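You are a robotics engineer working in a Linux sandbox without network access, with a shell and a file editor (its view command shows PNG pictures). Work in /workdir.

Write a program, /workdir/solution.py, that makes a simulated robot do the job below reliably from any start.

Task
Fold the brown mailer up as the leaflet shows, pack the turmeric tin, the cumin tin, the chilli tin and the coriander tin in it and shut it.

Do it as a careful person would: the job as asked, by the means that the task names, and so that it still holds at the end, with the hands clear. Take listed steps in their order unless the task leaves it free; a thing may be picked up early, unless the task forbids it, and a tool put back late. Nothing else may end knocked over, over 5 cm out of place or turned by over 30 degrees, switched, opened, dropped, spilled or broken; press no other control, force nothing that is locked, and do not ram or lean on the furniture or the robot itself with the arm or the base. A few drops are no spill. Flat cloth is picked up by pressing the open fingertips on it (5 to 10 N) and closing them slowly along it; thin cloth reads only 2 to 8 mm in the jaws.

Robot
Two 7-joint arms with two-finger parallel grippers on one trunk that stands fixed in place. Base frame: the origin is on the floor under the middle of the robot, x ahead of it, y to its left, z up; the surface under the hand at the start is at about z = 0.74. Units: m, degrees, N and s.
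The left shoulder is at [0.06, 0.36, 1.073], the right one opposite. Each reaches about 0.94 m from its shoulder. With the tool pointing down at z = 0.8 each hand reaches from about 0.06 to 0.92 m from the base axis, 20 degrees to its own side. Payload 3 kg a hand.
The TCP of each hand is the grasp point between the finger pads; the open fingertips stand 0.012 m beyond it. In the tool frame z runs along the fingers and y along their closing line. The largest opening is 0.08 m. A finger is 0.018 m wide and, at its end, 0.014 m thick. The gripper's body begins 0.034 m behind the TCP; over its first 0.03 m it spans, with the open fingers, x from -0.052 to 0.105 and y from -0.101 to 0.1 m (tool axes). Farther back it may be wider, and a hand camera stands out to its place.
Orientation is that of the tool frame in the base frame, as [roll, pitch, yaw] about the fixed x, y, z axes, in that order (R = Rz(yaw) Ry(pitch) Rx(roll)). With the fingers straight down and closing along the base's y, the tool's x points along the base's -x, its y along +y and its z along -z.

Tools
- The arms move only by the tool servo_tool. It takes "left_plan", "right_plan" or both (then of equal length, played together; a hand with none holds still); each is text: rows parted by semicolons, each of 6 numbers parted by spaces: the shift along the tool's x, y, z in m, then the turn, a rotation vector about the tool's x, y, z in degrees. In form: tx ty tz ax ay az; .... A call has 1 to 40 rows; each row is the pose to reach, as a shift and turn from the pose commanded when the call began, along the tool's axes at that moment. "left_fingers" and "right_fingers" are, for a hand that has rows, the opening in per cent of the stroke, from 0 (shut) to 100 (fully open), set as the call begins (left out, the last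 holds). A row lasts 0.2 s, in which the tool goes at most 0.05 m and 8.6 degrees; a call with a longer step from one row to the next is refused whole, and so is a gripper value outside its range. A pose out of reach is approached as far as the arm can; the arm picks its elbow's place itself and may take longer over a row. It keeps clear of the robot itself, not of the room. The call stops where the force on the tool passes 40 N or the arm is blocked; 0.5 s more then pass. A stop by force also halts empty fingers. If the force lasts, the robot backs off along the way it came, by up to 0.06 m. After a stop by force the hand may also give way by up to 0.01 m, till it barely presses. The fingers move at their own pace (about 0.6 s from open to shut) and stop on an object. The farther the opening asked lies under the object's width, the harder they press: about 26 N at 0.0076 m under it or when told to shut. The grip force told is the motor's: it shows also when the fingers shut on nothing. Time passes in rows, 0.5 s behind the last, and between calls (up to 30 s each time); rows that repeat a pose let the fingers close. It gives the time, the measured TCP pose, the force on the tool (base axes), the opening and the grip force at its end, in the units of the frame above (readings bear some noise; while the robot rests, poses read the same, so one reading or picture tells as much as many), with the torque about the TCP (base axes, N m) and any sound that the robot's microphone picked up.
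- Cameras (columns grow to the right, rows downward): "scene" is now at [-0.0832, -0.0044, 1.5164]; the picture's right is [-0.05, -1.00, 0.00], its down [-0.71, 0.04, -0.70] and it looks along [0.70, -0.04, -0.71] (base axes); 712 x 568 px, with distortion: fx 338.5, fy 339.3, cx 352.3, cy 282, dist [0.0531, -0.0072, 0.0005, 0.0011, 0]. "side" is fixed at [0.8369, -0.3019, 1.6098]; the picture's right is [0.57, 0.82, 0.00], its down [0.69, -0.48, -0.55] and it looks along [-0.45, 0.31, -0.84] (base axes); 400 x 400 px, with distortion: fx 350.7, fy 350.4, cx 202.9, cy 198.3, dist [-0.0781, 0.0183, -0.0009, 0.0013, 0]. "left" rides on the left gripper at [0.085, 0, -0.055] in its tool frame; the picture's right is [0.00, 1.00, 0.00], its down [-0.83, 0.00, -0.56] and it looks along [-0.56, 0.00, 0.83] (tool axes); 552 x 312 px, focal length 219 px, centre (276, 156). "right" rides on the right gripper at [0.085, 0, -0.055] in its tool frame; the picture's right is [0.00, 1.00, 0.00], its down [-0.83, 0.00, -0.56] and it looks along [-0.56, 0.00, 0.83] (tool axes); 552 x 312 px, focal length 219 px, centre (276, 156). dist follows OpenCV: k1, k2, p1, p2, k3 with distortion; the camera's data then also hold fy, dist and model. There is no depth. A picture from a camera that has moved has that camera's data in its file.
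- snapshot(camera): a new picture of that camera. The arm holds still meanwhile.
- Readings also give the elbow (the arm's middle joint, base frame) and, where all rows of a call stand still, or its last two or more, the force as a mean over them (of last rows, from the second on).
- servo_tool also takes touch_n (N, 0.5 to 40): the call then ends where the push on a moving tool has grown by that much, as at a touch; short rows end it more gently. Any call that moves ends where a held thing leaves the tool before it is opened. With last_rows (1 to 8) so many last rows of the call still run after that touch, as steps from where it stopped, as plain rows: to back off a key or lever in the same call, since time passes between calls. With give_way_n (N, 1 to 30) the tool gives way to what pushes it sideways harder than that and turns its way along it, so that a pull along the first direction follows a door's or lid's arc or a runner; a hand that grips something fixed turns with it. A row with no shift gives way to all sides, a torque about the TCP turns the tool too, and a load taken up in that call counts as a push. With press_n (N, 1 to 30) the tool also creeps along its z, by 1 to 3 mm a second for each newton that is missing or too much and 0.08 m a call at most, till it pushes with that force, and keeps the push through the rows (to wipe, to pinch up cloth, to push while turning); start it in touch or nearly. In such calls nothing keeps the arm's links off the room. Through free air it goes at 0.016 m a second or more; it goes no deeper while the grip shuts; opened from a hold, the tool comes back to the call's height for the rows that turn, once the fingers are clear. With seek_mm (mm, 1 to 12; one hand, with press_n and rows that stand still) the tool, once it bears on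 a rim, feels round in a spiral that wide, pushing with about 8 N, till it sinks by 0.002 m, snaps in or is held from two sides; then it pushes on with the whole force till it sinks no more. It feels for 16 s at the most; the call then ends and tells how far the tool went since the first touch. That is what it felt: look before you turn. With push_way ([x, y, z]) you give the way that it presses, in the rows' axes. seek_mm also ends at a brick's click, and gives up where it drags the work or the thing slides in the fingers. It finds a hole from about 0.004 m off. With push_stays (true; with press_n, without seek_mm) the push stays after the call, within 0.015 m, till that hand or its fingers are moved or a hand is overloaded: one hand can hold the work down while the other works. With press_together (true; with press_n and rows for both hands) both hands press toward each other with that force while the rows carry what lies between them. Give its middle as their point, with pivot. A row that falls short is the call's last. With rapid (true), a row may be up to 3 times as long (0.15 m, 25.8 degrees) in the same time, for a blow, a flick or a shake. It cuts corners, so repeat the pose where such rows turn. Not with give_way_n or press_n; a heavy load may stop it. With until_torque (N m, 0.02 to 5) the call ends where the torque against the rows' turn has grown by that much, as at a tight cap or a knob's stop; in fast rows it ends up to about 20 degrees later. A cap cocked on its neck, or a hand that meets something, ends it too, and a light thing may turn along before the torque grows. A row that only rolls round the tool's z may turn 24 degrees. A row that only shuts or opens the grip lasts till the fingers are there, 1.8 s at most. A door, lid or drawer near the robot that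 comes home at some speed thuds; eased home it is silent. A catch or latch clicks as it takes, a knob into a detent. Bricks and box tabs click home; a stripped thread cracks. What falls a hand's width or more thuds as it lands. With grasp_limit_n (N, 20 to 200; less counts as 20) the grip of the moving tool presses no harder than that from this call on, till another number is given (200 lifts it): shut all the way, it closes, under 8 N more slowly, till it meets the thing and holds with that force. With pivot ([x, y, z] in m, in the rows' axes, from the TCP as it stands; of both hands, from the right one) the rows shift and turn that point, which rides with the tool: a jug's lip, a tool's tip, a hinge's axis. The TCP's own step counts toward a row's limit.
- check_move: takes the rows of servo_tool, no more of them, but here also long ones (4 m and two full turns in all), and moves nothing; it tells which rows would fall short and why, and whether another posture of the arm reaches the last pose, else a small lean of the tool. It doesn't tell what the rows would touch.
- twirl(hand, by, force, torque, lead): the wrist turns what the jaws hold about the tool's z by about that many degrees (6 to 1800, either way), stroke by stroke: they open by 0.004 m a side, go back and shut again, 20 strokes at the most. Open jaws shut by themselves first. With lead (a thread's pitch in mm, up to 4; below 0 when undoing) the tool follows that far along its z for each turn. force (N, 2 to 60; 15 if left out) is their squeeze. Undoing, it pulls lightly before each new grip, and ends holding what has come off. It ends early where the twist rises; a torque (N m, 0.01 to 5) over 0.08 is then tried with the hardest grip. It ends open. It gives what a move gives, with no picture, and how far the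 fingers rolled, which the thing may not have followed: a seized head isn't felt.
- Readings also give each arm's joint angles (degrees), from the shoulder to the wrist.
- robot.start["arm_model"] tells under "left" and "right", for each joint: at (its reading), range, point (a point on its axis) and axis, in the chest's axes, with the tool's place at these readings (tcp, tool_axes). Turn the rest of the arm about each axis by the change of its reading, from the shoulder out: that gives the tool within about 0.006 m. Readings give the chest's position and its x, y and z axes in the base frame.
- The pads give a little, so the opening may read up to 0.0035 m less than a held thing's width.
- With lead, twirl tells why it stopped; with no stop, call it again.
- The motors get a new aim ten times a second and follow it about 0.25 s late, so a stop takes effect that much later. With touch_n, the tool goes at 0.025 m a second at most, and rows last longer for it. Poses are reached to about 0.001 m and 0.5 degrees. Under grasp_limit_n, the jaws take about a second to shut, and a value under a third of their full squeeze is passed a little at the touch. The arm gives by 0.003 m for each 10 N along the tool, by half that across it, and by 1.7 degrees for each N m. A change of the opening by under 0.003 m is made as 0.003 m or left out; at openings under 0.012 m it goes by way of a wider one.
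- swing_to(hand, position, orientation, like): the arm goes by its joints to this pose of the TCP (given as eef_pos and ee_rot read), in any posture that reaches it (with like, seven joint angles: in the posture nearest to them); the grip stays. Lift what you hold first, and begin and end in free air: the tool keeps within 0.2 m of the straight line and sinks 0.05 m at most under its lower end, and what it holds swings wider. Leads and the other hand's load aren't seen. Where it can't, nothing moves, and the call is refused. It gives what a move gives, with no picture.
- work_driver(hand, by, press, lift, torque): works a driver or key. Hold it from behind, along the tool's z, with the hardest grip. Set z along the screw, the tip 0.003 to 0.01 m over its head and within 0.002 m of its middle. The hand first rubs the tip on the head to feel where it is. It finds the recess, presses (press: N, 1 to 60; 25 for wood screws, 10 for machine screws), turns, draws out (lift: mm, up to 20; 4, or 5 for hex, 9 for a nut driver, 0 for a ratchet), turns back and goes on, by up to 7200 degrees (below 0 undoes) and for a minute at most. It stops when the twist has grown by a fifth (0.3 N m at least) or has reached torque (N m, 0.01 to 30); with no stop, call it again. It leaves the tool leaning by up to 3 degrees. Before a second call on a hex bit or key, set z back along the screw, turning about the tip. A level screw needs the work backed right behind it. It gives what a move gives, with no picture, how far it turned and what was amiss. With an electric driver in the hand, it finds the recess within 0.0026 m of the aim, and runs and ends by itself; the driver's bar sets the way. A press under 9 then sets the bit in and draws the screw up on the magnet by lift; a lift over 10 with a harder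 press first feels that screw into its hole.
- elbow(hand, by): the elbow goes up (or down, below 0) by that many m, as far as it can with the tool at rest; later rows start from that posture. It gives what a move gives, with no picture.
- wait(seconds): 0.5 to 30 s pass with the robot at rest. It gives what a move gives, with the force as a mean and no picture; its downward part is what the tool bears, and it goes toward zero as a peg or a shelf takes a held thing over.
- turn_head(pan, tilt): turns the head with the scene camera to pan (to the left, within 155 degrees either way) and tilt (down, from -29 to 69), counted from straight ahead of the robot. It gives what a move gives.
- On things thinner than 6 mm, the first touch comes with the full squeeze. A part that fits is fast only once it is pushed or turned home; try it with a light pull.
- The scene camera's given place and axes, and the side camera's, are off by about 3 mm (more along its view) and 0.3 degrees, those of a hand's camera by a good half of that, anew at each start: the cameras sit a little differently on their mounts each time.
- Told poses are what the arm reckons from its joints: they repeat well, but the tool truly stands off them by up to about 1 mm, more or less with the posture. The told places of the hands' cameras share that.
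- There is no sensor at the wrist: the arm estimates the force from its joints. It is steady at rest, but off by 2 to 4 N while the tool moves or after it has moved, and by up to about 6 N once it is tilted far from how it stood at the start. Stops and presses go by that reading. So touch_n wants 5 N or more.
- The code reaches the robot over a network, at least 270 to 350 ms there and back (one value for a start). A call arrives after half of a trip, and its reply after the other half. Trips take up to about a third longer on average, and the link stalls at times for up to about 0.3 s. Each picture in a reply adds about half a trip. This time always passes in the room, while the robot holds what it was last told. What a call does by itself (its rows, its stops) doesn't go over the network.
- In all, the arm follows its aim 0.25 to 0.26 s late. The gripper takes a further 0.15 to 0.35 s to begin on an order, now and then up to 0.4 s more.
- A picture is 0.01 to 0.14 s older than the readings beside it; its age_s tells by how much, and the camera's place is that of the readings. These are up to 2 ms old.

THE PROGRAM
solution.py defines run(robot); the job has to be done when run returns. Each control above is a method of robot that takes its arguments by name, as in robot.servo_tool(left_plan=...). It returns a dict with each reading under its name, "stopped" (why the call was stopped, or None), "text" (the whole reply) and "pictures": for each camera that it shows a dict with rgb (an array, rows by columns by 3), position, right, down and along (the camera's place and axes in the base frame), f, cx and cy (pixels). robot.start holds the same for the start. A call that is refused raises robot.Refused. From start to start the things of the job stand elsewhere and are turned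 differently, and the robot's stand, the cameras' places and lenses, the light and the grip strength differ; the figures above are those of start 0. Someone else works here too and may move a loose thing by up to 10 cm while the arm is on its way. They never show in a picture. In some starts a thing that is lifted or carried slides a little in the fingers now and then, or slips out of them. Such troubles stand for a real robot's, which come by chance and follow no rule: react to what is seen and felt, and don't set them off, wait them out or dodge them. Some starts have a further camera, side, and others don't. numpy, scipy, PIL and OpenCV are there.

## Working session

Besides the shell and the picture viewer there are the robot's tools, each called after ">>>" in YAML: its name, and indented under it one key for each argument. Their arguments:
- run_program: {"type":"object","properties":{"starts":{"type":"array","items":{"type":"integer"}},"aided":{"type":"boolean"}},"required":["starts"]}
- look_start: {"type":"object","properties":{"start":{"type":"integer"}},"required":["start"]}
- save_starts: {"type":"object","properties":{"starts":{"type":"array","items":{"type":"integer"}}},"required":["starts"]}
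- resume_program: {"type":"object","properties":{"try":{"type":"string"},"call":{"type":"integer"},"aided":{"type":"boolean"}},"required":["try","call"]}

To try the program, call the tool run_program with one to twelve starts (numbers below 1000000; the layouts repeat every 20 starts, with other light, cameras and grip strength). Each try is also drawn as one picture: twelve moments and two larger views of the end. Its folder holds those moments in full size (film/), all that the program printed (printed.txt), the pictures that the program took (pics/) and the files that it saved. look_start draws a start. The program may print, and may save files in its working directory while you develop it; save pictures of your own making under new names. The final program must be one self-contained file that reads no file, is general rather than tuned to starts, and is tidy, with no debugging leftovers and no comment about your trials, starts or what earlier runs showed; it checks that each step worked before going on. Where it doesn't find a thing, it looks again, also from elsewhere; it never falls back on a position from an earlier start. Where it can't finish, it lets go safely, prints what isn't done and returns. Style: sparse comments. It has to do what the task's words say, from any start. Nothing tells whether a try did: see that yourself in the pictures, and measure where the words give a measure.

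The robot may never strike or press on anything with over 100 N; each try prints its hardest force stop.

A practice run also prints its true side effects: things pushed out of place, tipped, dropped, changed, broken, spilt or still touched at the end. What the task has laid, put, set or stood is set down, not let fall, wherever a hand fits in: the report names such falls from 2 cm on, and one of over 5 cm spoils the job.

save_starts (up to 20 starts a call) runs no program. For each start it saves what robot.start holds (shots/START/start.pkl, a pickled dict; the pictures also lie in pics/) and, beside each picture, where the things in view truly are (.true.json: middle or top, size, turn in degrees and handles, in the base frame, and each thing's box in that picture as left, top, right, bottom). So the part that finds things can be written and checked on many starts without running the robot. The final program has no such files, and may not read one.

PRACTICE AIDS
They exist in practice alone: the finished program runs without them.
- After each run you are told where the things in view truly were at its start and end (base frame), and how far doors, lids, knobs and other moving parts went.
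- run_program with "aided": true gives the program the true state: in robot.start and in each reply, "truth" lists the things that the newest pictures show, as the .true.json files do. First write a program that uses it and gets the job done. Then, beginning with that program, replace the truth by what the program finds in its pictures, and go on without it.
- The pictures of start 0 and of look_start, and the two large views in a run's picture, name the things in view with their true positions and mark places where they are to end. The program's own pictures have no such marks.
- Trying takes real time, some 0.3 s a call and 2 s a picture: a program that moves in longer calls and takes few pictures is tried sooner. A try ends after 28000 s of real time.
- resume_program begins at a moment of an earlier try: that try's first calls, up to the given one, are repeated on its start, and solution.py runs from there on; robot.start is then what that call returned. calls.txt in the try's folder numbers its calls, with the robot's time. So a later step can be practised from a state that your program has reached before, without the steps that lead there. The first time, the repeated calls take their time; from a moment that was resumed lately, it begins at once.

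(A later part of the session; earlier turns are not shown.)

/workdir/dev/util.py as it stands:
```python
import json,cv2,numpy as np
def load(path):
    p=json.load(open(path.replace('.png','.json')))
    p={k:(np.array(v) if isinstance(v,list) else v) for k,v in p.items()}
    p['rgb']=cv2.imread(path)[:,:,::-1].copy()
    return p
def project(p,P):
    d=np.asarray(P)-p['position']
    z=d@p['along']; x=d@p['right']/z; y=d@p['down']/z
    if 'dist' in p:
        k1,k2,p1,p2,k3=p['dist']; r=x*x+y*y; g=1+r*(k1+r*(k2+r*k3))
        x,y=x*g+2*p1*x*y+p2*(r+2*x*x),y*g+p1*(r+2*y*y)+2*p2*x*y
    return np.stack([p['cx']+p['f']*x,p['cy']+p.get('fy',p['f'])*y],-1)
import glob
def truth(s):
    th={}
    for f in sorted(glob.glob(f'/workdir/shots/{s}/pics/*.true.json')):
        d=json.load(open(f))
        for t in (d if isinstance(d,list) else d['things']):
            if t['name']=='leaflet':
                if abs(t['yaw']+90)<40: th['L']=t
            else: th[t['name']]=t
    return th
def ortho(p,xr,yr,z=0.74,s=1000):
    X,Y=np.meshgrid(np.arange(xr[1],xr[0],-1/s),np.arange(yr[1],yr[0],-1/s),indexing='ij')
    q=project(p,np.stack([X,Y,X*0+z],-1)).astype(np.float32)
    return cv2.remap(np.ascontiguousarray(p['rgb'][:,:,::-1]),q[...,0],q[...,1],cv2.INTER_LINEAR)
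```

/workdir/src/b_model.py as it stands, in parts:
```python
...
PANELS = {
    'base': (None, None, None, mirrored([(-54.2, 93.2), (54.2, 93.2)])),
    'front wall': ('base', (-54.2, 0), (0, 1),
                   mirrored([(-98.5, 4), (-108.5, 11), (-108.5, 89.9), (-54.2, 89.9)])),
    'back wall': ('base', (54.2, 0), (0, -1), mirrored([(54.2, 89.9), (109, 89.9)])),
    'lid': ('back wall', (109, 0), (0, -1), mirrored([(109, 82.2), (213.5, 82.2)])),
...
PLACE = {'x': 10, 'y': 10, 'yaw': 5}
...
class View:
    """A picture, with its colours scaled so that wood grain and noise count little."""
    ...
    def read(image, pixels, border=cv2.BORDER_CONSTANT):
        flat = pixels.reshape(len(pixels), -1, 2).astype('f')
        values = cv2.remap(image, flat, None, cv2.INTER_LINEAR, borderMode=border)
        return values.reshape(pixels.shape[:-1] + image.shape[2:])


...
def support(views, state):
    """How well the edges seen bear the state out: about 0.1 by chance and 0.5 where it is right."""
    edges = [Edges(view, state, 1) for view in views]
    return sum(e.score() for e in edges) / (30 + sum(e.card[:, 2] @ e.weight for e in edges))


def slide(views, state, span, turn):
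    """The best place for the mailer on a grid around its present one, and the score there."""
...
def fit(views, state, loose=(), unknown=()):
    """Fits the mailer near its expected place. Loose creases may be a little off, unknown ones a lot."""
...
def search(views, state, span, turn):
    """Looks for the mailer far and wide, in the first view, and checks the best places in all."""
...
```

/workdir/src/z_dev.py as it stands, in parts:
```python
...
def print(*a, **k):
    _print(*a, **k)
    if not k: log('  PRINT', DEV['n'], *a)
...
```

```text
truly, at the end (base frame, m): brown mailer middle [0.482, 0.002, 0.741], turned -87.0 degrees; turmeric tin middle [0.505, 0.034, 0.756], turned 59.0 degrees; brown mailer inside top [0.486, 0.002, 0.743], turned -87.0 degrees; cumin tin middle [0.46, 0.031, 0.756], turned 11.0 degrees; chilli tin middle [0.509, -0.024, 0.756], turned 59.0 degrees; coriander tin middle [0.464, -0.029, 0.756], turned -16.0 degrees; brown mailer left wall top middle [0.477, 0.092, 0.797], turned to 90.4 degrees (shut 90.0, open 0.0); brown mailer right wall top middle [0.486, -0.088, 0.796], turned to 90.9 degrees (shut 90.0, open 0.0); brown mailer left back ear middle [0.507, 0.094, 0.767], turned to 89.5 degrees (shut 90.0, open 0.0); brown mailer left outer wall middle [0.477, 0.096, 0.769], turned to 89.5 degrees (shut 90.0, open 0.0); brown mailer right outer wall middle [0.486, -0.091, 0.769], turned to 89.5 degrees (shut 90.0, open 0.0); brown mailer right back ear middle [0.516, -0.086, 0.767], turned to 89.5 degrees (shut 90.0, open 0.0); brown mailer left lid wing middle [0.478, 0.084, 0.776], turned to 88.8 degrees (shut 90.0, open 0.0); brown mailer left inner wall middle [0.477, 0.088, 0.769], turned to 88.9 degrees (shut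 90.0, open 0.0); brown mailer right lid wing middle [0.486, -0.08, 0.776], turned to 88.8 degrees (shut 90.0, open 0.0); brown mailer right inner wall middle [0.486, -0.084, 0.769], turned to 88.3 degrees (shut 90.0, open 0.0)
truly, parts that move: brown mailer right lid wing turns from 90 (shut) to 0 (open) degrees: 0 at the start, -0.1 to 163.7 on the way, 88.8 at the end; brown mailer tuck flap turns from 90 (shut) to 0 (open) degrees: -0 at the start, -1.5 to 114.5 on the way, 89.8 at the end; brown mailer right back ear turns from 90 (shut) to 0 (open) degrees: 0 at the start, -1.2 to 126.5 on the way, 89.5 at the end; brown mailer left lid wing turns from 90 (shut) to 0 (open) degrees: 0 at the start, 0 to 172 on the way, 88.8 at the end; brown mailer lid turns from 90 (shut) to 0 (open) degrees: -0 at the start, -0.4 to 89.8 on the way, 89.8 at the end; brown mailer left back ear turns from 90 (shut) to 0 (open) degrees: 0 at the start, -3.8 to 122.1 on the way, 89.5 at the end; brown mailer left inner wall turns from 90 (shut) to 0 (open) degrees: 0 at the start, 0 to 103.2 on the way, 88.9 at the end; brown mailer left wall top turns from 90 (shut) to 0 (open) degrees: 0 at the start, -0.1 to 98.7 on the way, 90.4 at the end

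start 17012: the program ran to its end; ended at 219 s after 53 calls; force stops 0; side effects: none; picture: runs/085_start17012/film.png
truly, at the start (base frame, m): brown mailer middle [0.498, -0.035, 0.741], turned -61.0 degrees; turmeric tin middle [0.598, 0.22, 0.753], turned -164.0 degrees; brown mailer inside top [0.501, -0.033, 0.743], turned -61.0 degrees; cumin tin middle [0.841, 0.101, 0.753], turned 56.0 degrees; chilli tin middle [0.662, -0.299, 0.753], turned 16.0 degrees; coriander tin middle [0.601, -0.416, 0.753], turned -143.0 degrees; brown mailer left lid wing middle [0.589, 0.134, 0.741], turned to 0.0 degrees (shut 90.0, open 0.0); brown mailer tuck flap middle [0.704, 0.082, 0.741], turned to -0.0 degrees (shut 90.0, open 0.0); brown mailer lid middle [0.638, 0.045, 0.741], turned to -0.0 degrees (shut 90.0, open 0.0); brown mailer left back ear middle [0.511, 0.104, 0.741], turned to 0.0 degrees (shut 90.0, open 0.0); brown mailer back wall middle [0.569, 0.005, 0.741], turned to -0.0 degrees (shut 90.0, open 0.0); brown mailer right lid wing middle [0.689, -0.044, 0.741], turned to 0.0 degrees (shut 90.0, open 0.0); brown mailer right inner wall middle [0.587, -0.193, 0.741], turned to 0.0 degrees (shut 90.0, open 0.0); brown mailer right front ear middle [0.484, -0.173, 0.741], turned to -0.0 degrees (shut 90.0, open 0.0); brown mailer right wall top middle [0.572, -0.167, 0.741], turned to 0.0 degrees (shut 90.0, open 0.0); brown mailer left outer wall middle [0.438, 0.071, 0.741], turned to -0.0 degrees (shut 90.0, open 0.0)
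truly, at the end (base frame, m): brown mailer middle [0.498, -0.035, 0.741], turned -61.0 degrees; turmeric tin middle [0.598, 0.22, 0.753], turned -164.0 degrees; brown mailer inside top [0.501, -0.033, 0.743], turned -61.0 degrees; cumin tin middle [0.841, 0.101, 0.753], turned 56.0 degrees; chilli tin middle [0.662, -0.299, 0.753], turned 16.0 degrees; coriander tin middle [0.601, -0.416, 0.753], turned -143.0 degrees; brown mailer right inner wall middle [0.587, -0.193, 0.741], turned to 0.0 degrees (shut 90.0, open 0.0); brown mailer right front ear middle [0.484, -0.173, 0.741], turned to -0.0 degrees (shut 90.0, open 0.0); brown mailer right wall top middle [0.572, -0.167, 0.741], turned to 0.0 degrees (shut 90.0, open 0.0); brown mailer right outer wall middle [0.557, -0.14, 0.741], turned to -0.0 degrees (shut 90.0, open 0.0); brown mailer left lid wing middle [0.589, 0.134, 0.741], turned to 0.0 degrees (shut 90.0, open 0.0); brown mailer left back ear middle [0.511, 0.104, 0.741], turned to 0.0 degrees (shut 90.0, open 0.0); brown mailer left inner wall middle [0.408, 0.124, 0.741], turned to 0.0 degrees (shut 90.0, open 0.0); brown mailer left wall top middle [0.423, 0.098, 0.741], turned to 0.0 degrees (shut 90.0, open 0.0); brown mailer right back ear middle [0.623, -0.094, 0.741], turned to 0.0 degrees (shut 90.0, open 0.0); brown mailer left outer wall middle [0.438, 0.071, 0.741], turned to -0.0 degrees (shut 90.0, open 0.0)
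truly, parts that move: brown mailer left lid wing turns from 90 (shut) to 0 (open) degrees: 0 at the start, 0 to 0 on the way, 0 at the end; brown mailer tuck flap turns from 90 (shut) to 0 (open) degrees: -0 at the start, -0 to -0 on the way, -0 at the end; brown mailer lid turns from 90 (shut) to 0 (open) degrees: -0 at the start, -0 to -0 on the way, -0 at the end; brown mailer left back ear turns from 90 (shut) to 0 (open) degrees: 0 at the start, 0 to 0 on the way, 0 at the end; brown mailer back wall turns from 90 (shut) to 0 (open) degrees: -0 at the start, -0 to -0 on the way, -0 at the end; brown mailer right lid wing turns from 90 (shut) to 0 (open) degrees: 0 at the start, 0 to 0 on the way, 0 at the end; brown mailer right inner wall turns from 90 (shut) to 0 (open) degrees: 0 at the start, 0 to 0 on the way, 0 at the end; brown mailer right front ear turns from 90 (shut) to 0 (open) degrees: -0 at the start, -0 to -0 on the way, -0 at the end
Not done, with all that follows it: the mailer was not found

start 18014: the program ran to its end; ended at 1091 s after 508 calls; force stops 0; side effects: none; picture: runs/085_start18014/film.png
truly, at the start (base frame, m): brown mailer middle [0.527, -0.041, 0.741], turned -57.0 degrees; turmeric tin middle [0.537, 0.24, 0.753], turned 30.0 degrees; brown mailer inside top [0.53, -0.039, 0.743], turned -57.0 degrees; cumin tin middle [0.659, 0.309, 0.753], turned -20.0 degrees; chilli tin middle [0.621, -0.297, 0.753], turned 39.0 degrees; coriander tin middle [0.72, -0.326, 0.753], turned 82.0 degrees; brown mailer right front ear middle [0.521, -0.18, 0.741], turned to -0.0 degrees (shut 90.0, open 0.0); brown mailer right wall top middle [0.609, -0.168, 0.741], turned to 0.0 degrees (shut 90.0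, open 0.0); brown mailer right inner wall middle [0.625, -0.194, 0.741], turned to 0.0 degrees (shut 90.0, open 0.0); brown mailer right outer wall middle [0.592, -0.143, 0.741], turned to -0.0 degrees (shut 90.0, open 0.0); brown mailer front wall middle [0.458, -0.085, 0.741], turned to 0.0 degrees (shut 90.0, open 0.0); brown mailer left back ear middle [0.533, 0.098, 0.741], turned to 0.0 degrees (shut 90.0, open 0.0); brown mailer left inner wall middle [0.428, 0.112, 0.741], turned to 0.0 degrees (shut 90.0, open 0.0); brown mailer left wall top middle [0.445, 0.087, 0.741], turned to 0.0 degrees (shut 90.0, open 0.0); brown mailer left outer wall middle [0.461, 0.061, 0.741], turned to -0.0 degrees (shut 90.0, open 0.0); brown mailer left lid wing middle [0.608, 0.133, 0.741], turned to 0.0 degrees (shut 90.0, open 0.0)
truly, at the end (base frame, m): brown mailer middle [0.508, 0.003, 0.741], turned -88.0 degrees; turmeric tin middle [0.49, 0.033, 0.756], turned 62.0 degrees; brown mailer inside top [0.512, 0.003, 0.743], turned -88.0 degrees; cumin tin middle [0.534, 0.034, 0.756], turned 35.0 degrees; chilli tin middle [0.49, -0.027, 0.756], turned 13.0 degrees; coriander tin middle [0.535, -0.026, 0.756], turned 81.0 degrees; brown mailer left wall top middle [0.505, 0.093, 0.796], turned to 90.5 degrees (shut 90.0, open 0.0); brown mailer right wall top middle [0.512, -0.088, 0.797], turned to 90.2 degrees (shut 90.0, open 0.0); brown mailer left outer wall middle [0.505, 0.096, 0.769], turned to 89.5 degrees (shut 90.0, open 0.0); brown mailer left back ear middle [0.535, 0.094, 0.767], turned to 89.5 degrees (shut 90.0, open 0.0); brown mailer right outer wall middle [0.512, -0.091, 0.769], turned to 89.5 degrees (shut 90.0, open 0.0); brown mailer left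 lid wing middle [0.505, 0.085, 0.776], turned to 88.8 degrees (shut 90.0, open 0.0); brown mailer left inner wall middle [0.505, 0.089, 0.769], turned to 88.7 degrees (shut 90.0, open 0.0); brown mailer left front ear middle [0.474, 0.092, 0.768], turned to 89.5 degrees (shut 90.0, open 0.0); brown mailer right lid wing middle [0.511, -0.08, 0.776], turned to 88.8 degrees (shut 90.0, open 0.0); brown mailer right front ear middle [0.481, -0.089, 0.768], turned to 89.5 degrees (shut 90.0, open 0.0)
truly, parts that move: brown mailer right front ear turns from 90 (shut) to 0 (open) degrees: -0 at the start, -14.7 to 160 on the way, 89.5 at the end; brown mailer right wall top turns from 90 (shut) to 0 (open) degrees: 0 at the start, 0 to 92 on the way, 90.2 at the end; brown mailer right inner wall turns from 90 (shut) to 0 (open) degrees: 0 at the start, 0 to 110.9 on the way, 89.1 at the end; brown mailer right outer wall turns from 90 (shut) to 0 (open) degrees: -0 at the start, -0 to 90.5 on the way, 89.5 at the end; brown mailer front wall turns from 90 (shut) to 0 (open) degrees: 0 at the start, 0 to 141.8 on the way, 89.1 at the end; brown mailer left back ear turns from 90 (shut) to 0 (open) degrees: 0 at the start, -4 to 126.2 on the way, 89.5 at the end; brown mailer left inner wall turns from 90 (shut) to 0 (open) degrees: 0 at the start, 0 to 104.7 on the way, 88.7 at the end; brown mailer left wall top turns from 90 (shut) to 0 (open) degrees: 0 at the start, -0.1 to 98.3 on the way, 90.5 at the end

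start 19017: the program ran to its end; ended at 1187 s after 560 calls; force stops 0; side effects: none; picture: runs/085_start19017/film.png
truly, at the start (base frame, m): brown mailer middle [0.524, 0.018, 0.741], turned -108.0 degrees; turmeric tin middle [0.673, 0.254, 0.753], turned 128.0 degrees; brown mailer inside top [0.528, 0.017, 0.743], turned -108.0 degrees; cumin tin middle [0.575, 0.275, 0.753], turned -94.0 degrees; chilli tin middle [0.643, -0.388, 0.753], turned 46.0 degrees; coriander tin middle [0.73, -0.247, 0.753], turned 169.0 degrees; brown mailer left inner wall middle [0.58, 0.192, 0.741], turned to 0.0 degrees (shut 90.0, open 0.0); brown mailer left wall top middle [0.571, 0.163, 0.741], turned to 0.0 degrees (shut 90.0, open 0.0); brown mailer left outer wall middle [0.561, 0.134, 0.741], turned to -0.0 degrees (shut 90.0, open 0.0); brown mailer left front ear middle [0.483, 0.151, 0.741], turned to -0.0 degrees (shut 90.0, open 0.0); brown mailer left back ear middle [0.635, 0.102, 0.741], turned to 0.0 degrees (shut 90.0, open 0.0); brown mailer front wall middle [0.447, 0.043, 0.741], turned to 0.0 degrees (shut 90.0, open 0.0); brown mailer left lid wing middle [0.71, 0.066, 0.741], turned to 0.0 degrees (shut 90.0, open 0.0); brown mailer right lid wing middle [0.648, -0.128, 0.741], turned to 0.0 degrees (shut 90.0, open 0.0); brown mailer back wall middle [0.602, -0.007, 0.741], turned to -0.0 degrees (shut 90.0, open 0.0); brown mailer right back ear middle [0.566, -0.114, 0.741], turned to 0.0 degrees (shut 90.0, open 0.0)
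truly, at the end (base frame, m): brown mailer middle [0.507, 0.003, 0.741], turned -88.0 degrees; turmeric tin middle [0.53, 0.034, 0.756], turned 171.0 degrees; brown mailer inside top [0.511, 0.003, 0.743], turned -88.0 degrees; cumin tin middle [0.484, 0.032, 0.756], turned -61.0 degrees; chilli tin middle [0.487, -0.027, 0.756], turned 27.0 degrees; brown mailer left wall top middle [0.503, 0.093, 0.796], turned to 91.2 degrees (shut 90.0, open 0.0); brown mailer right wall top middle [0.51, -0.087, 0.797], turned to 89.5 degrees (shut 90.0, open 0.0); brown mailer left outer wall middle [0.502, 0.097, 0.769], turned to 89.5 degrees (shut 90.0, open 0.0); brown mailer left back ear middle [0.532, 0.094, 0.767], turned to 89.5 degrees (shut 90.0, open 0.0); brown mailer left lid wing middle [0.503, 0.085, 0.775], turned to 88.8 degrees (shut 90.0, open 0.0); brown mailer left inner wall middle [0.503, 0.089, 0.769], turned to 88.1 degrees (shut 90.0, open 0.0); brown mailer right outer wall middle [0.511, -0.09, 0.769], turned to 89.5 degrees (shut 90.0, open 0.0); brown mailer left front ear middle [0.472, 0.092, 0.768], turned to 89.5 degrees (shut 90.0, open 0.0); brown mailer right back ear middle [0.54, -0.086, 0.767], turned to 89.5 degrees (shut 90.0, open 0.0); brown mailer right inner wall middle [0.51, -0.083, 0.77], turned to 89.8 degrees (shut 90.0, open 0.0); brown mailer right front ear middle [0.48, -0.088, 0.768], turned to 89.5 degrees (shut 90.0, open 0.0)
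truly, parts that move: brown mailer left inner wall turns from 90 (shut) to 0 (open) degrees: 0 at the start, 0 to 107.3 on the way, 88.1 at the end; brown mailer left wall top turns from 90 (shut) to 0 (open) degrees: 0 at the start, -0.1 to 98.3 on the way, 91.2 at the end; brown mailer left outer wall turns from 90 (shut) to 0 (open) degrees: -0 at the start, -0.2 to 90.5 on the way, 89.5 at the end; brown mailer left front ear turns from 90 (shut) to 0 (open) degrees: -0 at the start, -14.1 to 159.5 on the way, 89.5 at the end; brown mailer left back ear turns from 90 (shut) to 0 (open) degrees: 0 at the start, -5.2 to 126.2 on the way, 89.5 at the end; brown mailer front wall turns from 90 (shut) to 0 (open) degrees: 0 at the start, 0 to 141.5 on the way, 89.2 at the end; brown mailer left lid wing turns from 90 (shut) to 0 (open) degrees: 0 at the start, 0 to 172 on the way, 88.8 at the end; brown mailer right lid wing turns from 90 (shut) to 0 (open) degrees: 0 at the start, -1 to 164.5 on the way, 88.8 at the end

start 20018: the program ran to its end; ended at 1089 s after 504 calls; force stops 0; side effects: none; picture: runs/085_start20018/film.png
truly, at the start (base frame, m): brown mailer middle [0.39, 0.014, 0.741], turned -75.0 degrees; turmeric tin middle [0.429, 0.283, 0.753], turned 12.0 degrees; brown mailer inside top [0.394, 0.015, 0.743], turned -75.0 degrees; cumin tin middle [0.633, 0.307, 0.753], turned -92.0 degrees; chilli tin middle [0.594, -0.281, 0.753], turned -126.0 degrees; coriander tin middle [0.793, -0.223, 0.753], turned 109.0 degrees; brown mailer left lid wing middle [0.521, 0.153, 0.741], turned to 0.0 degrees (shut 90.0, open 0.0); brown mailer left back ear middle [0.439, 0.144, 0.741], turned to 0.0 degrees (shut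 90.0, open 0.0); brown mailer tuck flap middle [0.62, 0.074, 0.741], turned to -0.0 degrees (shut 90.0, open 0.0); brown mailer lid middle [0.546, 0.055, 0.741], turned to -0.0 degrees (shut 90.0, open 0.0); leaflet middle [0.778, 0.041, 0.887], turned -88.0 degrees; brown mailer back wall middle [0.469, 0.034, 0.741], turned to -0.0 degrees (shut 90.0, open 0.0); brown mailer right lid wing middle [0.573, -0.044, 0.741], turned to 0.0 degrees (shut 90.0, open 0.0); brown mailer right inner wall middle [0.437, -0.163, 0.741], turned to 0.0 degrees (shut 90.0, open 0.0); brown mailer right back ear middle [0.497, -0.076, 0.741], turned to 0.0 degrees (shut 90.0, open 0.0); brown mailer left wall top middle [0.351, 0.16, 0.741], turned to 0.0 degrees (shut 90.0, open 0.0)
truly, at the end (base frame, m): brown mailer middle [0.506, 0.004, 0.741], turned -87.0 degrees; turmeric tin middle [0.487, 0.034, 0.756], turned 46.0 degrees; brown mailer inside top [0.51, 0.005, 0.743], turned -87.0 degrees; cumin tin middle [0.53, 0.036, 0.756], turned -98.0 degrees; chilli tin middle [0.488, -0.026, 0.756], turned -158.0 degrees; coriander tin middle [0.532, -0.025, 0.756], turned 59.0 degrees; brown mailer left wall top middle [0.501, 0.095, 0.797], turned to 90.3 degrees (shut 90.0, open 0.0); brown mailer right wall top middle [0.511, -0.086, 0.796], turned to 91.0 degrees (shut 90.0, open 0.0); brown mailer left outer wall middle [0.501, 0.098, 0.769], turned to 89.5 degrees (shut 90.0, open 0.0); brown mailer left back ear middle [0.531, 0.096, 0.767], turned to 89.5 degrees (shut 90.0, open 0.0); brown mailer left inner wall middle [0.501, 0.091, 0.769], turned to 89.0 degrees (shut 90.0, open 0.0); brown mailer left lid wing middle [0.501, 0.086, 0.776], turned to 91.4 degrees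 (shut 90.0, open 0.0); brown mailer right outer wall middle [0.511, -0.089, 0.769], turned to 89.5 degrees (shut 90.0, open 0.0); brown mailer left front ear middle [0.471, 0.093, 0.768], turned to 89.5 degrees (shut 90.0, open 0.0); brown mailer right front ear middle [0.48, -0.087, 0.768], turned to 89.5 degrees (shut 90.0, open 0.0); brown mailer right lid wing middle [0.51, -0.078, 0.776], turned to 88.8 degrees (shut 90.0, open 0.0)
truly, parts that move: brown mailer left lid wing turns from 90 (shut) to 0 (open) degrees: 0 at the start, 0 to 172 on the way, 91.4 at the end; brown mailer left back ear turns from 90 (shut) to 0 (open) degrees: 0 at the start, -3.7 to 121.6 on the way, 89.5 at the end; brown mailer tuck flap turns from 90 (shut) to 0 (open) degrees: -0 at the start, -1.5 to 114.8 on the way, 90.2 at the end; brown mailer lid turns from 90 (shut) to 0 (open) degrees: -0 at the start, -0.3 to 89.4 on the way, 89.4 at the end; brown mailer back wall turns from 90 (shut) to 0 (open) degrees: -0 at the start, -0 to 91.4 on the way, 91.2 at the end; brown mailer right lid wing turns from 90 (shut) to 0 (open) degrees: 0 at the start, 0 to 162.6 on the way, 88.8 at the end; brown mailer right inner wall turns from 90 (shut) to 0 (open) degrees: 0 at the start, 0 to 110 on the way, 88.3 at the end; brown mailer right back ear turns from 90 (shut) to 0 (open) degrees: 0 at the start, -1.3 to 125.2 on the way, 89.5 at the end
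```

```bash
cd /workdir; cat runs/085_start19017/printed.txt | head; ls runs/085_start17012/pics | head -70 | tr '\n' ' '; echo; ls runs/085_start19017/pics | grep png | tail -60 | tr '\n' ' '; cat src/b_sight.py
```

```text
000_left.json 000_left.png 000_right.json 000_right.png 000_scene.json 000_scene.png 000_side.json 000_side.png 007_scene.json 007_scene.png 009_scene.json 009_scene.png 010_left.json 010_left.png 011_right.json 011_right.png 014_scene.json 014_scene.png 015_left.json 015_left.png 016_right.json 016_right.png 019_scene.json 019_scene.png 020_left.json 020_left.png 021_right.json 021_right.png 024_scene.json 024_scene.png 025_left.json 025_left.png 026_right.json 026_right.png 029_scene.json 029_scene.png 030_left.json 030_left.png 031_right.json 031_right.png 034_scene.json 034_scene.png 035_left.json 035_left.png 036_right.json 036_right.png 039_scene.json 039_scene.png 040_left.json 040_left.png 041_right.json 041_right.png 044_scene.json 044_scene.png 045_left.json 045_left.png 046_right.json 046_right.png 049_scene.json 049_scene.png 050_left.json 050_left.png 051_right.json 051_right.png 
413_right.png 415_scene.png 416_left.png 417_right.png 422_left.png 427_scene.png 428_left.png 429_right.png 441_scene.png 442_left.png 443_right.png 445_scene.png 446_left.png 447_right.png 452_right.png 457_scene.png 458_left.png 459_right.png 470_scene.png 471_left.png 472_right.png 475_left.png 480_scene.png 481_left.png 482_right.png 489_scene.png 490_left.png 491_right.png 494_right.png 497_scene.png 498_left.png 499_right.png 501_scene.png 502_left.png 503_right.png 508_right.png 513_scene.png 514_left.png 515_right.png 522_scene.png 523_left.png 524_right.png 526_scene.png 527_left.png 528_right.png 543_scene.png 544_left.png 545_right.png 547_scene.png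 548_left.png 549_right.png 565_scene.png 566_left.png 567_right.png 576_scene.png 577_left.png 578_right.png 590_scene.png 591_left.png 592_right.png 

class Sight(Arms):
    """Keeps track of the mailer, the tins and the table."""

    def __init__(self, robot):
        super().__init__(robot)
        self.state = {**dict.fromkeys(PANELS, 0.0), 'x': 460, 'y': 0, 'yaw': 0}
        self.loose, self.usual = [], 0.4
        self.tins, self.fallen = {}, []

    def view(self, s=None):
        if s is None:
            return View('scene', self.snapshot('scene'))
        return View(NAME[s], self.snapshot(NAME[s]), self.width(s))

    def views(self):
        return [self.view(), self.view(L), self.view(R)]

    def accept(self, state):
        self.state, self.box = state, on_table(state['x'], state['y'], state['yaw'])

    def survey(self, vantages):
        """Finds the flat blank. Seen with the hands turned three ways, it also shows how the cameras sit."""
        seen, overview = [], [View('scene', self.robot.start['pictures']['scene']), self.view()]
        for vantage in 3 * vantages:
            self.move({s: self.at(s, *vantage[:3], yaw=vantage[3], frame=WORLD) for s in NAME}, grip={L: 0, R: 0})
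            views = self.views()
            state = fit(views, self.state)
            if not seen or support(views, state) < 0.7 * self.usual:
                state = search(views, self.state, 200, 60)
            if np.hypot(state['x'] - self.state['x'], state['y'] - self.state['y']) > 10:
                seen = []
            self.state, self.usual = state, support(views, state)
            seen += views * bool(self.usual > 0.15)
            if len(seen) == 3 * len(vantages):
                break
        else:
            raise Trouble('the mailer was not found')
        mounts = {(camera, i): (3 if i < 3 else 0.3) * share for i in range(6)
                  for camera, share in (('scene', 1), ('left', 0.55), ('right', 0.55))}
        state = {**state, **dict.fromkeys(mounts, 0.0)}
        self.accept(refine(seen, state, {**PLACE, **mounts}, (3, 3, 2.5, 2, 1.5, 1.2, 1, 0.9, 0.9, 0.9)))
        self.usual = support(seen, self.state)
        self.edge, self.foot, self.leaflet, self.wall = find_table(overview, self.state)
        if not 390 < self.foot - self.edge < 600:
            raise Trouble('the table and the leaflet were not made out')

    def look(self, expected=()):
        """Measures the mailer; expected gives the angles that the creases just worked should have."""
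        views, expected = self.views(), dict(expected)
        self.loose = [k for k in PANELS if k in self.loose or k in expected]
        guess = {**self.state, **expected, 'x': self.box[0, 3], 'y': self.box[1, 3], 'yaw': heading(self.box)}
        found = [fit(views, guess, self.loose, expected)]
        if support(views, found[0]) < 0.77 * self.usual:
            found += [fit(views, place, self.loose, self.loose) for place in (guess, search(views, guess, 120, 30))]
        state = max(found, key=lambda place: support(views, place))
        share = support(views, state) / self.usual
        if share < 0.6:
            raise Trouble('the mailer is not where it should be')
        self.usual *= (1 + share) / 2 if share > 0.77 else 1
        self.accept(state)
        return views

    def moved(self):
        before = self.box
        self.look()
        change = inv(before) @ self.box
        return norm(change[:2, 3]) > 6 or abs(heading(change)) > 3

    def spot_tins(self, views, any_way_up=False):
        bounds = (self.edge + 5, self.foot + 120), (self.wall + 25, 450)
        labels = find_labels(views, self.state, *bounds)
        lumps = find_lumps(views, self.state, *bounds) if any_way_up else []
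        lumps = [p for p in lumps if all(norm(p - label) > 33 for label in labels)]
        found = [(p, i >= len(labels)) for i, p in enumerate(labels + lumps)
                 if p[0] < self.foot - 10 or not self.leaflet[0] < p[1] < self.leaflet[1]][:4]
        tints = np.reshape([tint(views, self.state, place) for place, _ in found], (-1, 4))
        found = {TINS[k]: found[i] for k, i in zip(*linear_sum_assignment(-tints.T))}
        self.tins = {name: place for name, (place, _) in found.items()}
        self.fallen = [name for name, (_, fallen) in found.items() if fallen]
        return len(self.tins) == len(TINS)

    def tin_below(self, s, place):
        labels = find_labels([self.view(s)], self.state, *((c - 26, c + 26) for c in place))
        return next((p for p in labels if norm(p - place) < 15), None)

    def obstacles(self, but):
        """Points on the leaflet, what stands behind it, the room's wall, the mailer and all tins but one."""
        t, z = (g.ravel() for g in np.meshgrid(np.arange(-215, 216, 10), np.arange(0, 240, 14)))
        x, y = self.tins[but]
        points = [np.c_[self.foot + 0.4 * z, np.mean(self.leaflet) + t, TABLE + z],
                  np.c_[self.foot + 142 + 0.22 * z, y + t, TABLE + z],
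                  np.c_[x + t, self.wall + 0 * t, TABLE + z], piece_points(self.state)[:, 0]]
        turn = np.arange(0, 360, 20)
        for name, place in self.tins.items():
            radius, height = (24, 40) if name in self.fallen else (20, 26)
            if name != but:
                points.append(np.c_[place + radius * np.c_[cos(turn), sin(turn)], 0 * turn + TABLE + height])
        points = np.concatenate(points)
        return points[points[:, 2] > TABLE + 8]
```

View /workdir/runs/085_start19017/film.png

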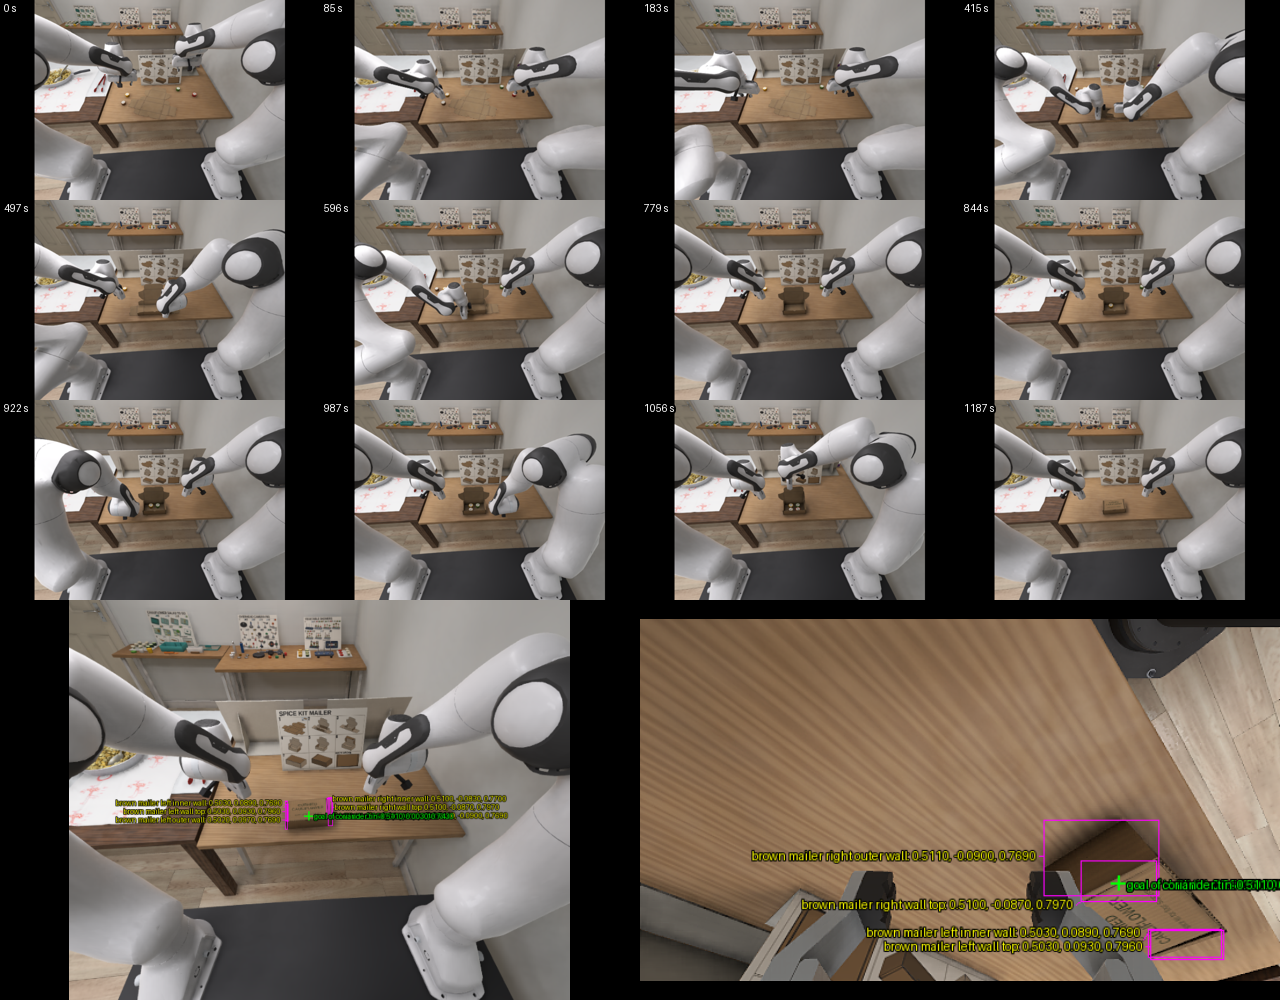

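```bash
cd /workdir && python3 - <<'EOF'
from PIL import Image
W=Image.new('RGB',(1400,1000))
a=Image.open('runs/085_start19017/pics/565_scene.png'); w,h=a.size; print(a.size)
W.paste(a.crop((w//2-70,h//2-70,w//2+60,h//2+50)).resize((390,360),Image.LANCZOS),(0,0))
d='runs/085_start17012/pics/'
b=Image.open(d+'009_scene.png'); w,h=b.size; print(b.size)
W.paste(b.crop((w//2-170,h//2-100,w//2+170,h//2+70)).resize((720,360),Image.LANCZOS),(400,0))
for i,n in enumerate(['010_left','011_right','020_left','021_right']):
    W.paste(Image.open(d+n+'.png'),((i%2)*560,365+(i//2)*316))
W.crop((0,0,1120,1000)).save('/tmp/a.png')
EOF
sed -n '/^class View/,/^def find_table/p' src/b_model.py | sed -n '48,230p'
```

```text
(712, 568)
(712, 568)
        gain = 1 + r * (k1 + r * (k2 + r * k3))
        x, y = x * gain + 2 * p1 * x * y + p2 * (r + 2 * x * x), y * gain + p1 * (r + 2 * y * y) + 2 * p2 * x * y
        return np.stack([lens['cx'] + lens['f'] * x, lens['cy'] + lens.get('fy', lens['f']) * y], -1)

    @staticmethod
    def read(image, pixels, border=cv2.BORDER_CONSTANT):
        flat = pixels.reshape(len(pixels), -1, 2).astype('f')
        values = cv2.remap(image, flat, None, cv2.INTER_LINEAR, borderMode=border)
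        return values.reshape(pixels.shape[:-1] + image.shape[2:])


class Edges:
    """The pieces that a view should show, and how much edge it shows at offsets across each."""

    def __init__(self, view, state, reach, among=True):
        self.view, self.offsets = view, np.arange(-reach, reach + 0.1, 0.5)
        index = np.flatnonzero(np.array([crease is None or state[crease] > 35 for crease in CREASE]) & among)
        points = piece_points(state)[index]
        pixels = view.project(state, points)
        along, middle = pixels[:, 1] - pixels[:, 0], pixels[:, :2].mean(1)
        length = norm(along, axis=1) + 1e-9
        shown = ((middle > 3) & (middle < np.array(view.clear.shape[::-1]) - 4)).all(1) & (length > 1.5)
        shown &= ~hidden(state, points[:, :2].mean(1), view.pose(state)[:3, 3])
        self.index, self.middle = index[shown], middle[shown]
        self.normal = (along[:, ::-1] * [1, -1] / length[:, None])[shown]
        # The edges of a panel seen edge-on fall together and must not count twice.
        spread = abs(((pixels[shown, 2] - self.middle) * self.normal).sum(1)) / length[shown]
        self.weight = np.minimum(length[shown] / 8, 1) * np.clip(10 * spread, 0.35, 1)
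        self.match = self.card = np.zeros((len(self.index), len(self.offsets)))
        if not len(self.index):
            return
        across = np.arange(-reach - 0.5, reach + 0.6, 0.5)[:, None] * self.normal[:, None]
        spots = self.middle[:, None] + np.linspace(-0.4, 0.4, 5)[:, None] * along[shown, None]
        colours = view.read(view.plain, spots[:, :, None] + across[:, None], cv2.BORDER_REPLICATE).mean(1)
        strength = ((colours[:, 2:] - colours[:, :-2]) ** 2).sum(2)
        # Where the panel's own side of the edge isn't brown, the robot is in the way.
        self.card = (view.read(view.brown, pixels[shown, 2, None] + across[:, 1:-1])
                     * view.read(view.clear, self.middle[:, None] + across[:, 1:-1])) > 0.9
        self.match = np.where(self.card, strength / (strength + 9), 0.25)

    def slopes(self, nudges):
        """Pixels across each piece for each unit of the nudged parameters."""
        shifts = [((self.view.project(other, points[self.index]) - self.middle) * self.normal).sum(1)
                  for other, points in nudges]
        return (np.array(shifts[1:]) - shifts[0]).T / 0.1

    def score(self, shifts=0, blur=1):
        match = maximum_filter1d(self.match, 2 * blur + 1, axis=1) - 0.3 - 0.04 * blur
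        column = np.rint(2 * (shifts - self.offsets[0])).astype(int).clip(0, len(self.offsets) - 1)
        return match[np.arange(len(match)), column] @ self.weight


def nudged(state, keys):
    states = [state] + [{**state, k: state[k] + 0.1} for k in keys]
    return [(other, piece_points(other)[:, :2].mean(1)) for other in states]


def support(views, state):
    """How well the edges seen bear the state out: about 0.1 by chance and 0.5 where it is right."""
    edges = [Edges(view, state, 1) for view in views]
    return sum(e.score() for e in edges) / (30 + sum(e.card[:, 2] @ e.weight for e in edges))


def slide(views, state, span, turn):
    """The best place for the mailer on a grid around its present one, and the score there."""
    steps = np.linspace(-1, 1, 13)
    changes = np.stack(np.meshgrid(span * steps, span * steps, turn * steps), -1).reshape(-1, 3)
    total, nudges = 0, nudged(state, PLACE)
    for view in views:
        scale = view.lens['f'] / max(150, norm(view.told[:3, 3] - [state['x'], state['y'], TABLE]))
        edges = Edges(view, state, round(2.2 * span * scale))
        total = total + edges.score(changes @ edges.slopes(nudges).T, round(span * scale / 5))
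    best = changes[np.argmax(total - 0.01 * norm(changes, axis=1))]
    return total.max(), {**state, **{k: state[k] + d for k, d in zip(PLACE, best)}}


def scan(views, state, name):
    """The state with the angle for one crease at which its edges match best, beyond chance."""
    family = [name]
    for child, panel in PANELS.items():
        family += [child] * (panel[0] in family)
    among = np.isin(OWNER, [list(PANELS).index(k) for k in family])
    # The box's rim can pass for a shut lid, but not while the tins' labels show.
    gaping = name == 'lid' and find_labels(views, state, *((state[k] - 45, state[k] + 45) for k in 'xy'))
    angles = np.r_[state[name], -15:125:1.5 if name in ('back wall', 'lid') else 3.5]
    angles = angles[angles < 70] if gaping else angles
    total = -np.minimum(abs(angles - state[name]), 30) / 14
    for view in views:
        tries = [Edges(view, {**state, name: angle}, 1.5, among) for angle in angles]
        scores, weights = np.array([(e.match.max(1) @ seen, seen.sum())
                                    for e in tries for seen in [e.card[:, 3] * e.weight]]).T
        total += scores - 1.22 * weights * scores.sum() / (weights.sum() + 1)
    return {**state, name: angles[total.argmax()]}


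def refine(views, state, spread, widths=(2.5, 1.8, 1.2, 0.9, 0.9)):
    """Draws the model's edges onto those seen. spread: the free parameters and how far each may be off."""
    start, state = state, dict(state)
    for width in widths:
        matrix = np.diag([1 / x ** 2 for x in spread.values()])
        vector = matrix @ [start[k] - state[k] for k in spread]
        nudges = nudged(state, spread)
        for view in views:
            edges = Edges(view, state, round(3 * width))
            slopes = edges.slopes(nudges)
            bell = np.exp(-0.5 * (edges.offsets / width) ** 2)
            pull = edges.card * edges.match ** 3 * bell / bell.sum()
            weight = edges.weight / (pull.sum(1) + 0.05)
            matrix += slopes.T @ (slopes * (weight * pull.sum(1))[:, None])
            vector += slopes.T @ (weight * (pull @ edges.offsets))
        for k, step in zip(spread, np.linalg.solve(matrix, vector)):
            state[k] += 1.6 * step
    return state


def fit(views, state, loose=(), unknown=()):
    """Fits the mailer near its expected place. Loose creases may be a little off, unknown ones a lot."""
    state = slide(views, state, 18, 6)[1]
    for _ in range(2 if unknown else 1):
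        state = refine(views, state, PLACE, (2.5, 1.8, 1.2))
        for name in unknown:
            state = scan(views, state, name)
        state = refine(views, state, {**PLACE, **dict.fromkeys(loose, 1.5)})
    return state


def search(views, state, span, turn):
    """Looks for the mailer far and wide, in the first view, and checks the best places in all."""
    shifts, turns = np.arange(-span, span + 1, 40), np.arange(-turn, turn + 1, 15)
    found = [slide(views[:1], {**state, 'x': state['x'] + x, 'y': state['y'] + y, 'yaw': state['yaw'] + a}, 24, 9)
             for x in shifts for y in shifts for a in turns]
    found = [slide(views[:1], place, 12, 4) for _, place in sorted(found, key=lambda f: -f[0])[:30]]
    found = [fit(views, place) for _, place in sorted(found, key=lambda f: -f[0])[:6]]
    return max(found, key=lambda place: support(views, place))


def roundness(inside, outside, inner, outer):
    """On a 2 mm grid: the mean of one map over a disc, less that of another on the worst part of a ring."""
    dx, dy = np.mgrid[-36:37:2, -36:37:2]
    radius, octant = np.hypot(dx, dy), np.arctan2(dy, dx) // (np.pi / 4) % 8
    disc, arcs = radius <= inner, [(abs(radius - outer) < 2) & (octant == k) for k in range(8)]
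    ring = np.sort([cv2.filter2D(outside, -1, arc / arc.sum()) for arc in arcs], 0)
    return cv2.filter2D(inside, -1, disc / disc.sum()) - ring[-3:].mean(0)


def padded_grid(xs, ys, height):
    return table_grid(*(np.arange(low - 24, high + 24, 2) for low, high in (xs, ys)), height)


def peaks(grid, score, least):
    places, grid, score = [], grid[12:-12, 12:-12], score[12:-12, 12:-12].clip(0)
    while score.max() > least:
        near = norm(grid - grid.reshape(-1, 3)[score.argmax()], axis=2)
        weight = score ** 2 * (near < 9)
        places.append(np.tensordot(weight, grid[..., :2]) / weight.sum())
        score[near < 33] = 0
    return places


def find_labels(views, state, xs, ys):
    """Places of the tins' pale round labels within these bounds, the likeliest first."""
    grid, total = padded_grid(xs, ys, 27), 0
    for view in views:
        pixels = view.project(state, grid)
        pale, seen = view.read(view.pale * view.clear, pixels), view.read(view.clear, pixels)
        label = pale * np.clip(view.read(view.colour, pixels)[..., 2] + 1.1, 0, 1)
        total = total + np.maximum(roundness(label, np.maximum(pale, 0.7 - seen), 13, 20.5) - 0.25, 0)
    return peaks(grid, total, 0.25)


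def find_lumps(views, state, xs, ys):
    """Places where something of a tin's size stands out from its ground, whichever way up it lies."""
    grid, odd, seen = padded_grid(xs, ys, 19), 0, 0.5
    for view in views:
        pixels = view.project(state, grid)
        covered = hidden(state, grid.reshape(-1, 3), view.pose(state)[:3, 3]).reshape(grid.shape[:2])
        shown = view.read(view.clear, pixels) * ~covered
        colour = np.uint8(np.clip(view.read(view.colour, pixels) * 80 + 150, 0, 255))
        change = norm(cv2.absdiff(colour, cv2.medianBlur(colour, 41)) * [2, 2, 1], axis=2)
        odd, seen = odd + shown * np.clip(change / 20 - 0.6, 0, 1), seen + shown
    return peaks(grid, roundness(odd / seen, odd / seen, 17, 33), 0.3)
```

View /tmp/a.png

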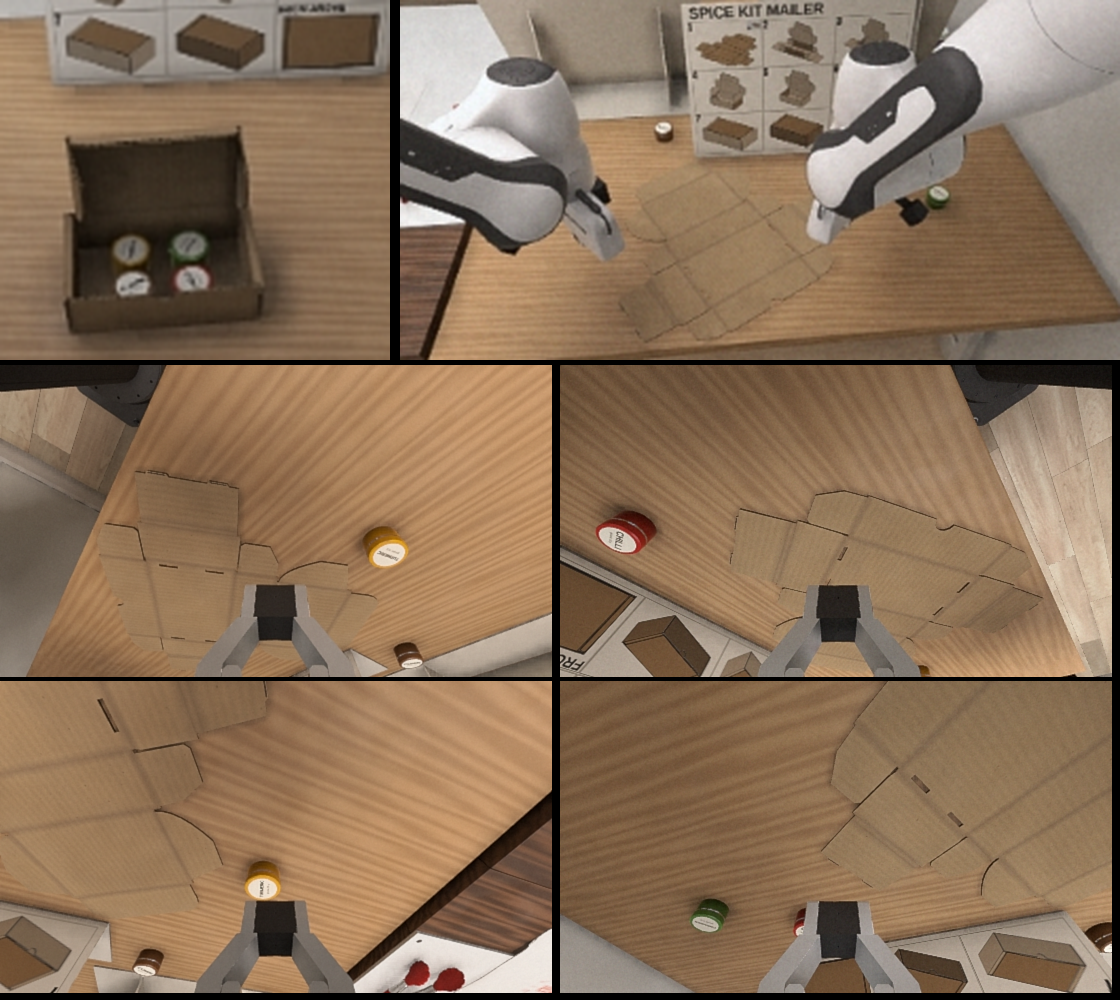

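```bash
cd /workdir && cat runs/085_start17012/pics/009_scene.json; echo; head -30 dev/data.py; cat > dev/srch.py <<'EOF'
"""offline replay of the survey on a run's pictures"""
import sys,json,glob,time,re,numpy as np
from PIL import Image
rd=lambda f:open('/workdir/src/'+f).read()
exec(rd('a_core.py')+rd('b_model.py')+rd('b_sight.py'))
def pic(p):
    d=json.load(open(p[:-3]+'json')); d['rgb']=np.array(Image.open(p).convert('RGB')); return d
def triples(run,n=3):
    P=sorted(glob.glob(run+'/pics/*.png')); P=[p for p in P if '/000_' not in p]; out=[]
    for a,b,c in zip(P,P[1:],P[2:]):
        if a.endswith('scene.png') and b.endswith('left.png') and c.endswith('right.png'): out.append((a,b,c))
    return out[:n]
def views(t): return [View('scene',pic(t[0])),View('left',pic(t[1]),0),View('right',pic(t[2]),0)]
S0={**dict.fromkeys(PANELS,0.0),'x':460,'y':0,'yaw':0}
xy=lambda s:np.round([s[k] for k in PLACE],1)
if __name__=='__main__':
    T={**S0,'x':498,'y':-35,'yaw':29}
    for t in triples('runs/085_start17012',3):
        V=views(t); t0=time.time(); s=search(V,S0,200,60); f=fit(V,T)
        print(xy(s),round(support(V,s),2),round(time.time()-t0,1),'true',xy(f),round(support(V,f),2),[round(support([v],f),2) for v in V], 'coarse',round(slide(V[:1],T,24,9)[0],1),xy(slide(V[:1],T,24,9)[1]),'fine',round(slide(V[:1],T,12,4)[0],1))
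EOF
python3 dev/srch.py
```

```text
{"position": [-0.085, -0.0071, 1.5136], "right": [-0.0893, -0.996, 0.0], "down": [-0.7338, 0.0658, -0.6762], "along": [0.6735, -0.0604, -0.7367], "f": 259.4, "cx": 352.3, "cy": 282.0, "fy": 260.0, "dist": [0.0531, -0.0072, 0.0005, 0.0011, 0], "model": "radial", "age_s": 0.035}
import json,glob,numpy as np,cv2,os
from util import load
def records(run):
    r=sorted(glob.glob(f'/workdir/runs/{run}*'))[0]; R=[json.loads(l) for l in open(r+'/rec.jsonl')]
    fs=sorted(glob.glob(r+'/pics/*.png')); fs=fs[len(fs)-len(R):]
    for d,f in zip(R,fs):
        assert d['cam'] in f; d['file']=f
    return R
def looks(run):
    R=records(run)
    return [R[i:i+3] for i in range(len(R)-2) if [d['cam'] for d in R[i:i+3]]==['scene','left','right'] and R[i+2]['n']==R[i]['n']+2]
def grid(ims,W=1760,out='/workdir/pics/a.png'):
    rows=[[]]
    for im in ims:
        if im.ndim==2: im=cv2.cvtColor(np.clip(im,0,255).astype('u1'),cv2.COLOR_GRAY2BGR)
        if sum(i.shape[1] for i in rows[-1])+im.shape[1]>W: rows.append([])
        rows[-1].append(im)
    rows=[np.hstack([np.pad(i,((0,max(j.shape[0] for j in x)-i.shape[0]),(0,0),(0,0))) for i in x]) for x in rows]; W=max(x.shape[1] for x in rows)
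    cv2.imwrite(out,np.vstack([np.pad(x,((0,0),(0,W-x.shape[1]),(0,0))) for x in rows]))
[271.2 153.7  -2.6] 0.03 14.8 true [498.4 -34.7  29.6] 0.41 [np.float64(0.15), np.float64(0.45), np.float64(0.4)] coarse 17.5 [502.  -35.   30.5] fine 17.7
[498.6 -34.1  29.6] 0.42 14.7 true [498.6 -34.1  29.6] 0.42 [np.float64(0.17), np.float64(0.48), np.float64(0.39)] coarse 20.0 [498.  -35.   30.5] fine 20.5
[498.9 -35.4  29.3] 0.37 14.7 true [498.9 -35.4  29.3] 0.37 [np.float64(0.16), np.float64(0.4), np.float64(0.36)] coarse 19.9 [502.  -35.   30.5] fine 20.3
```

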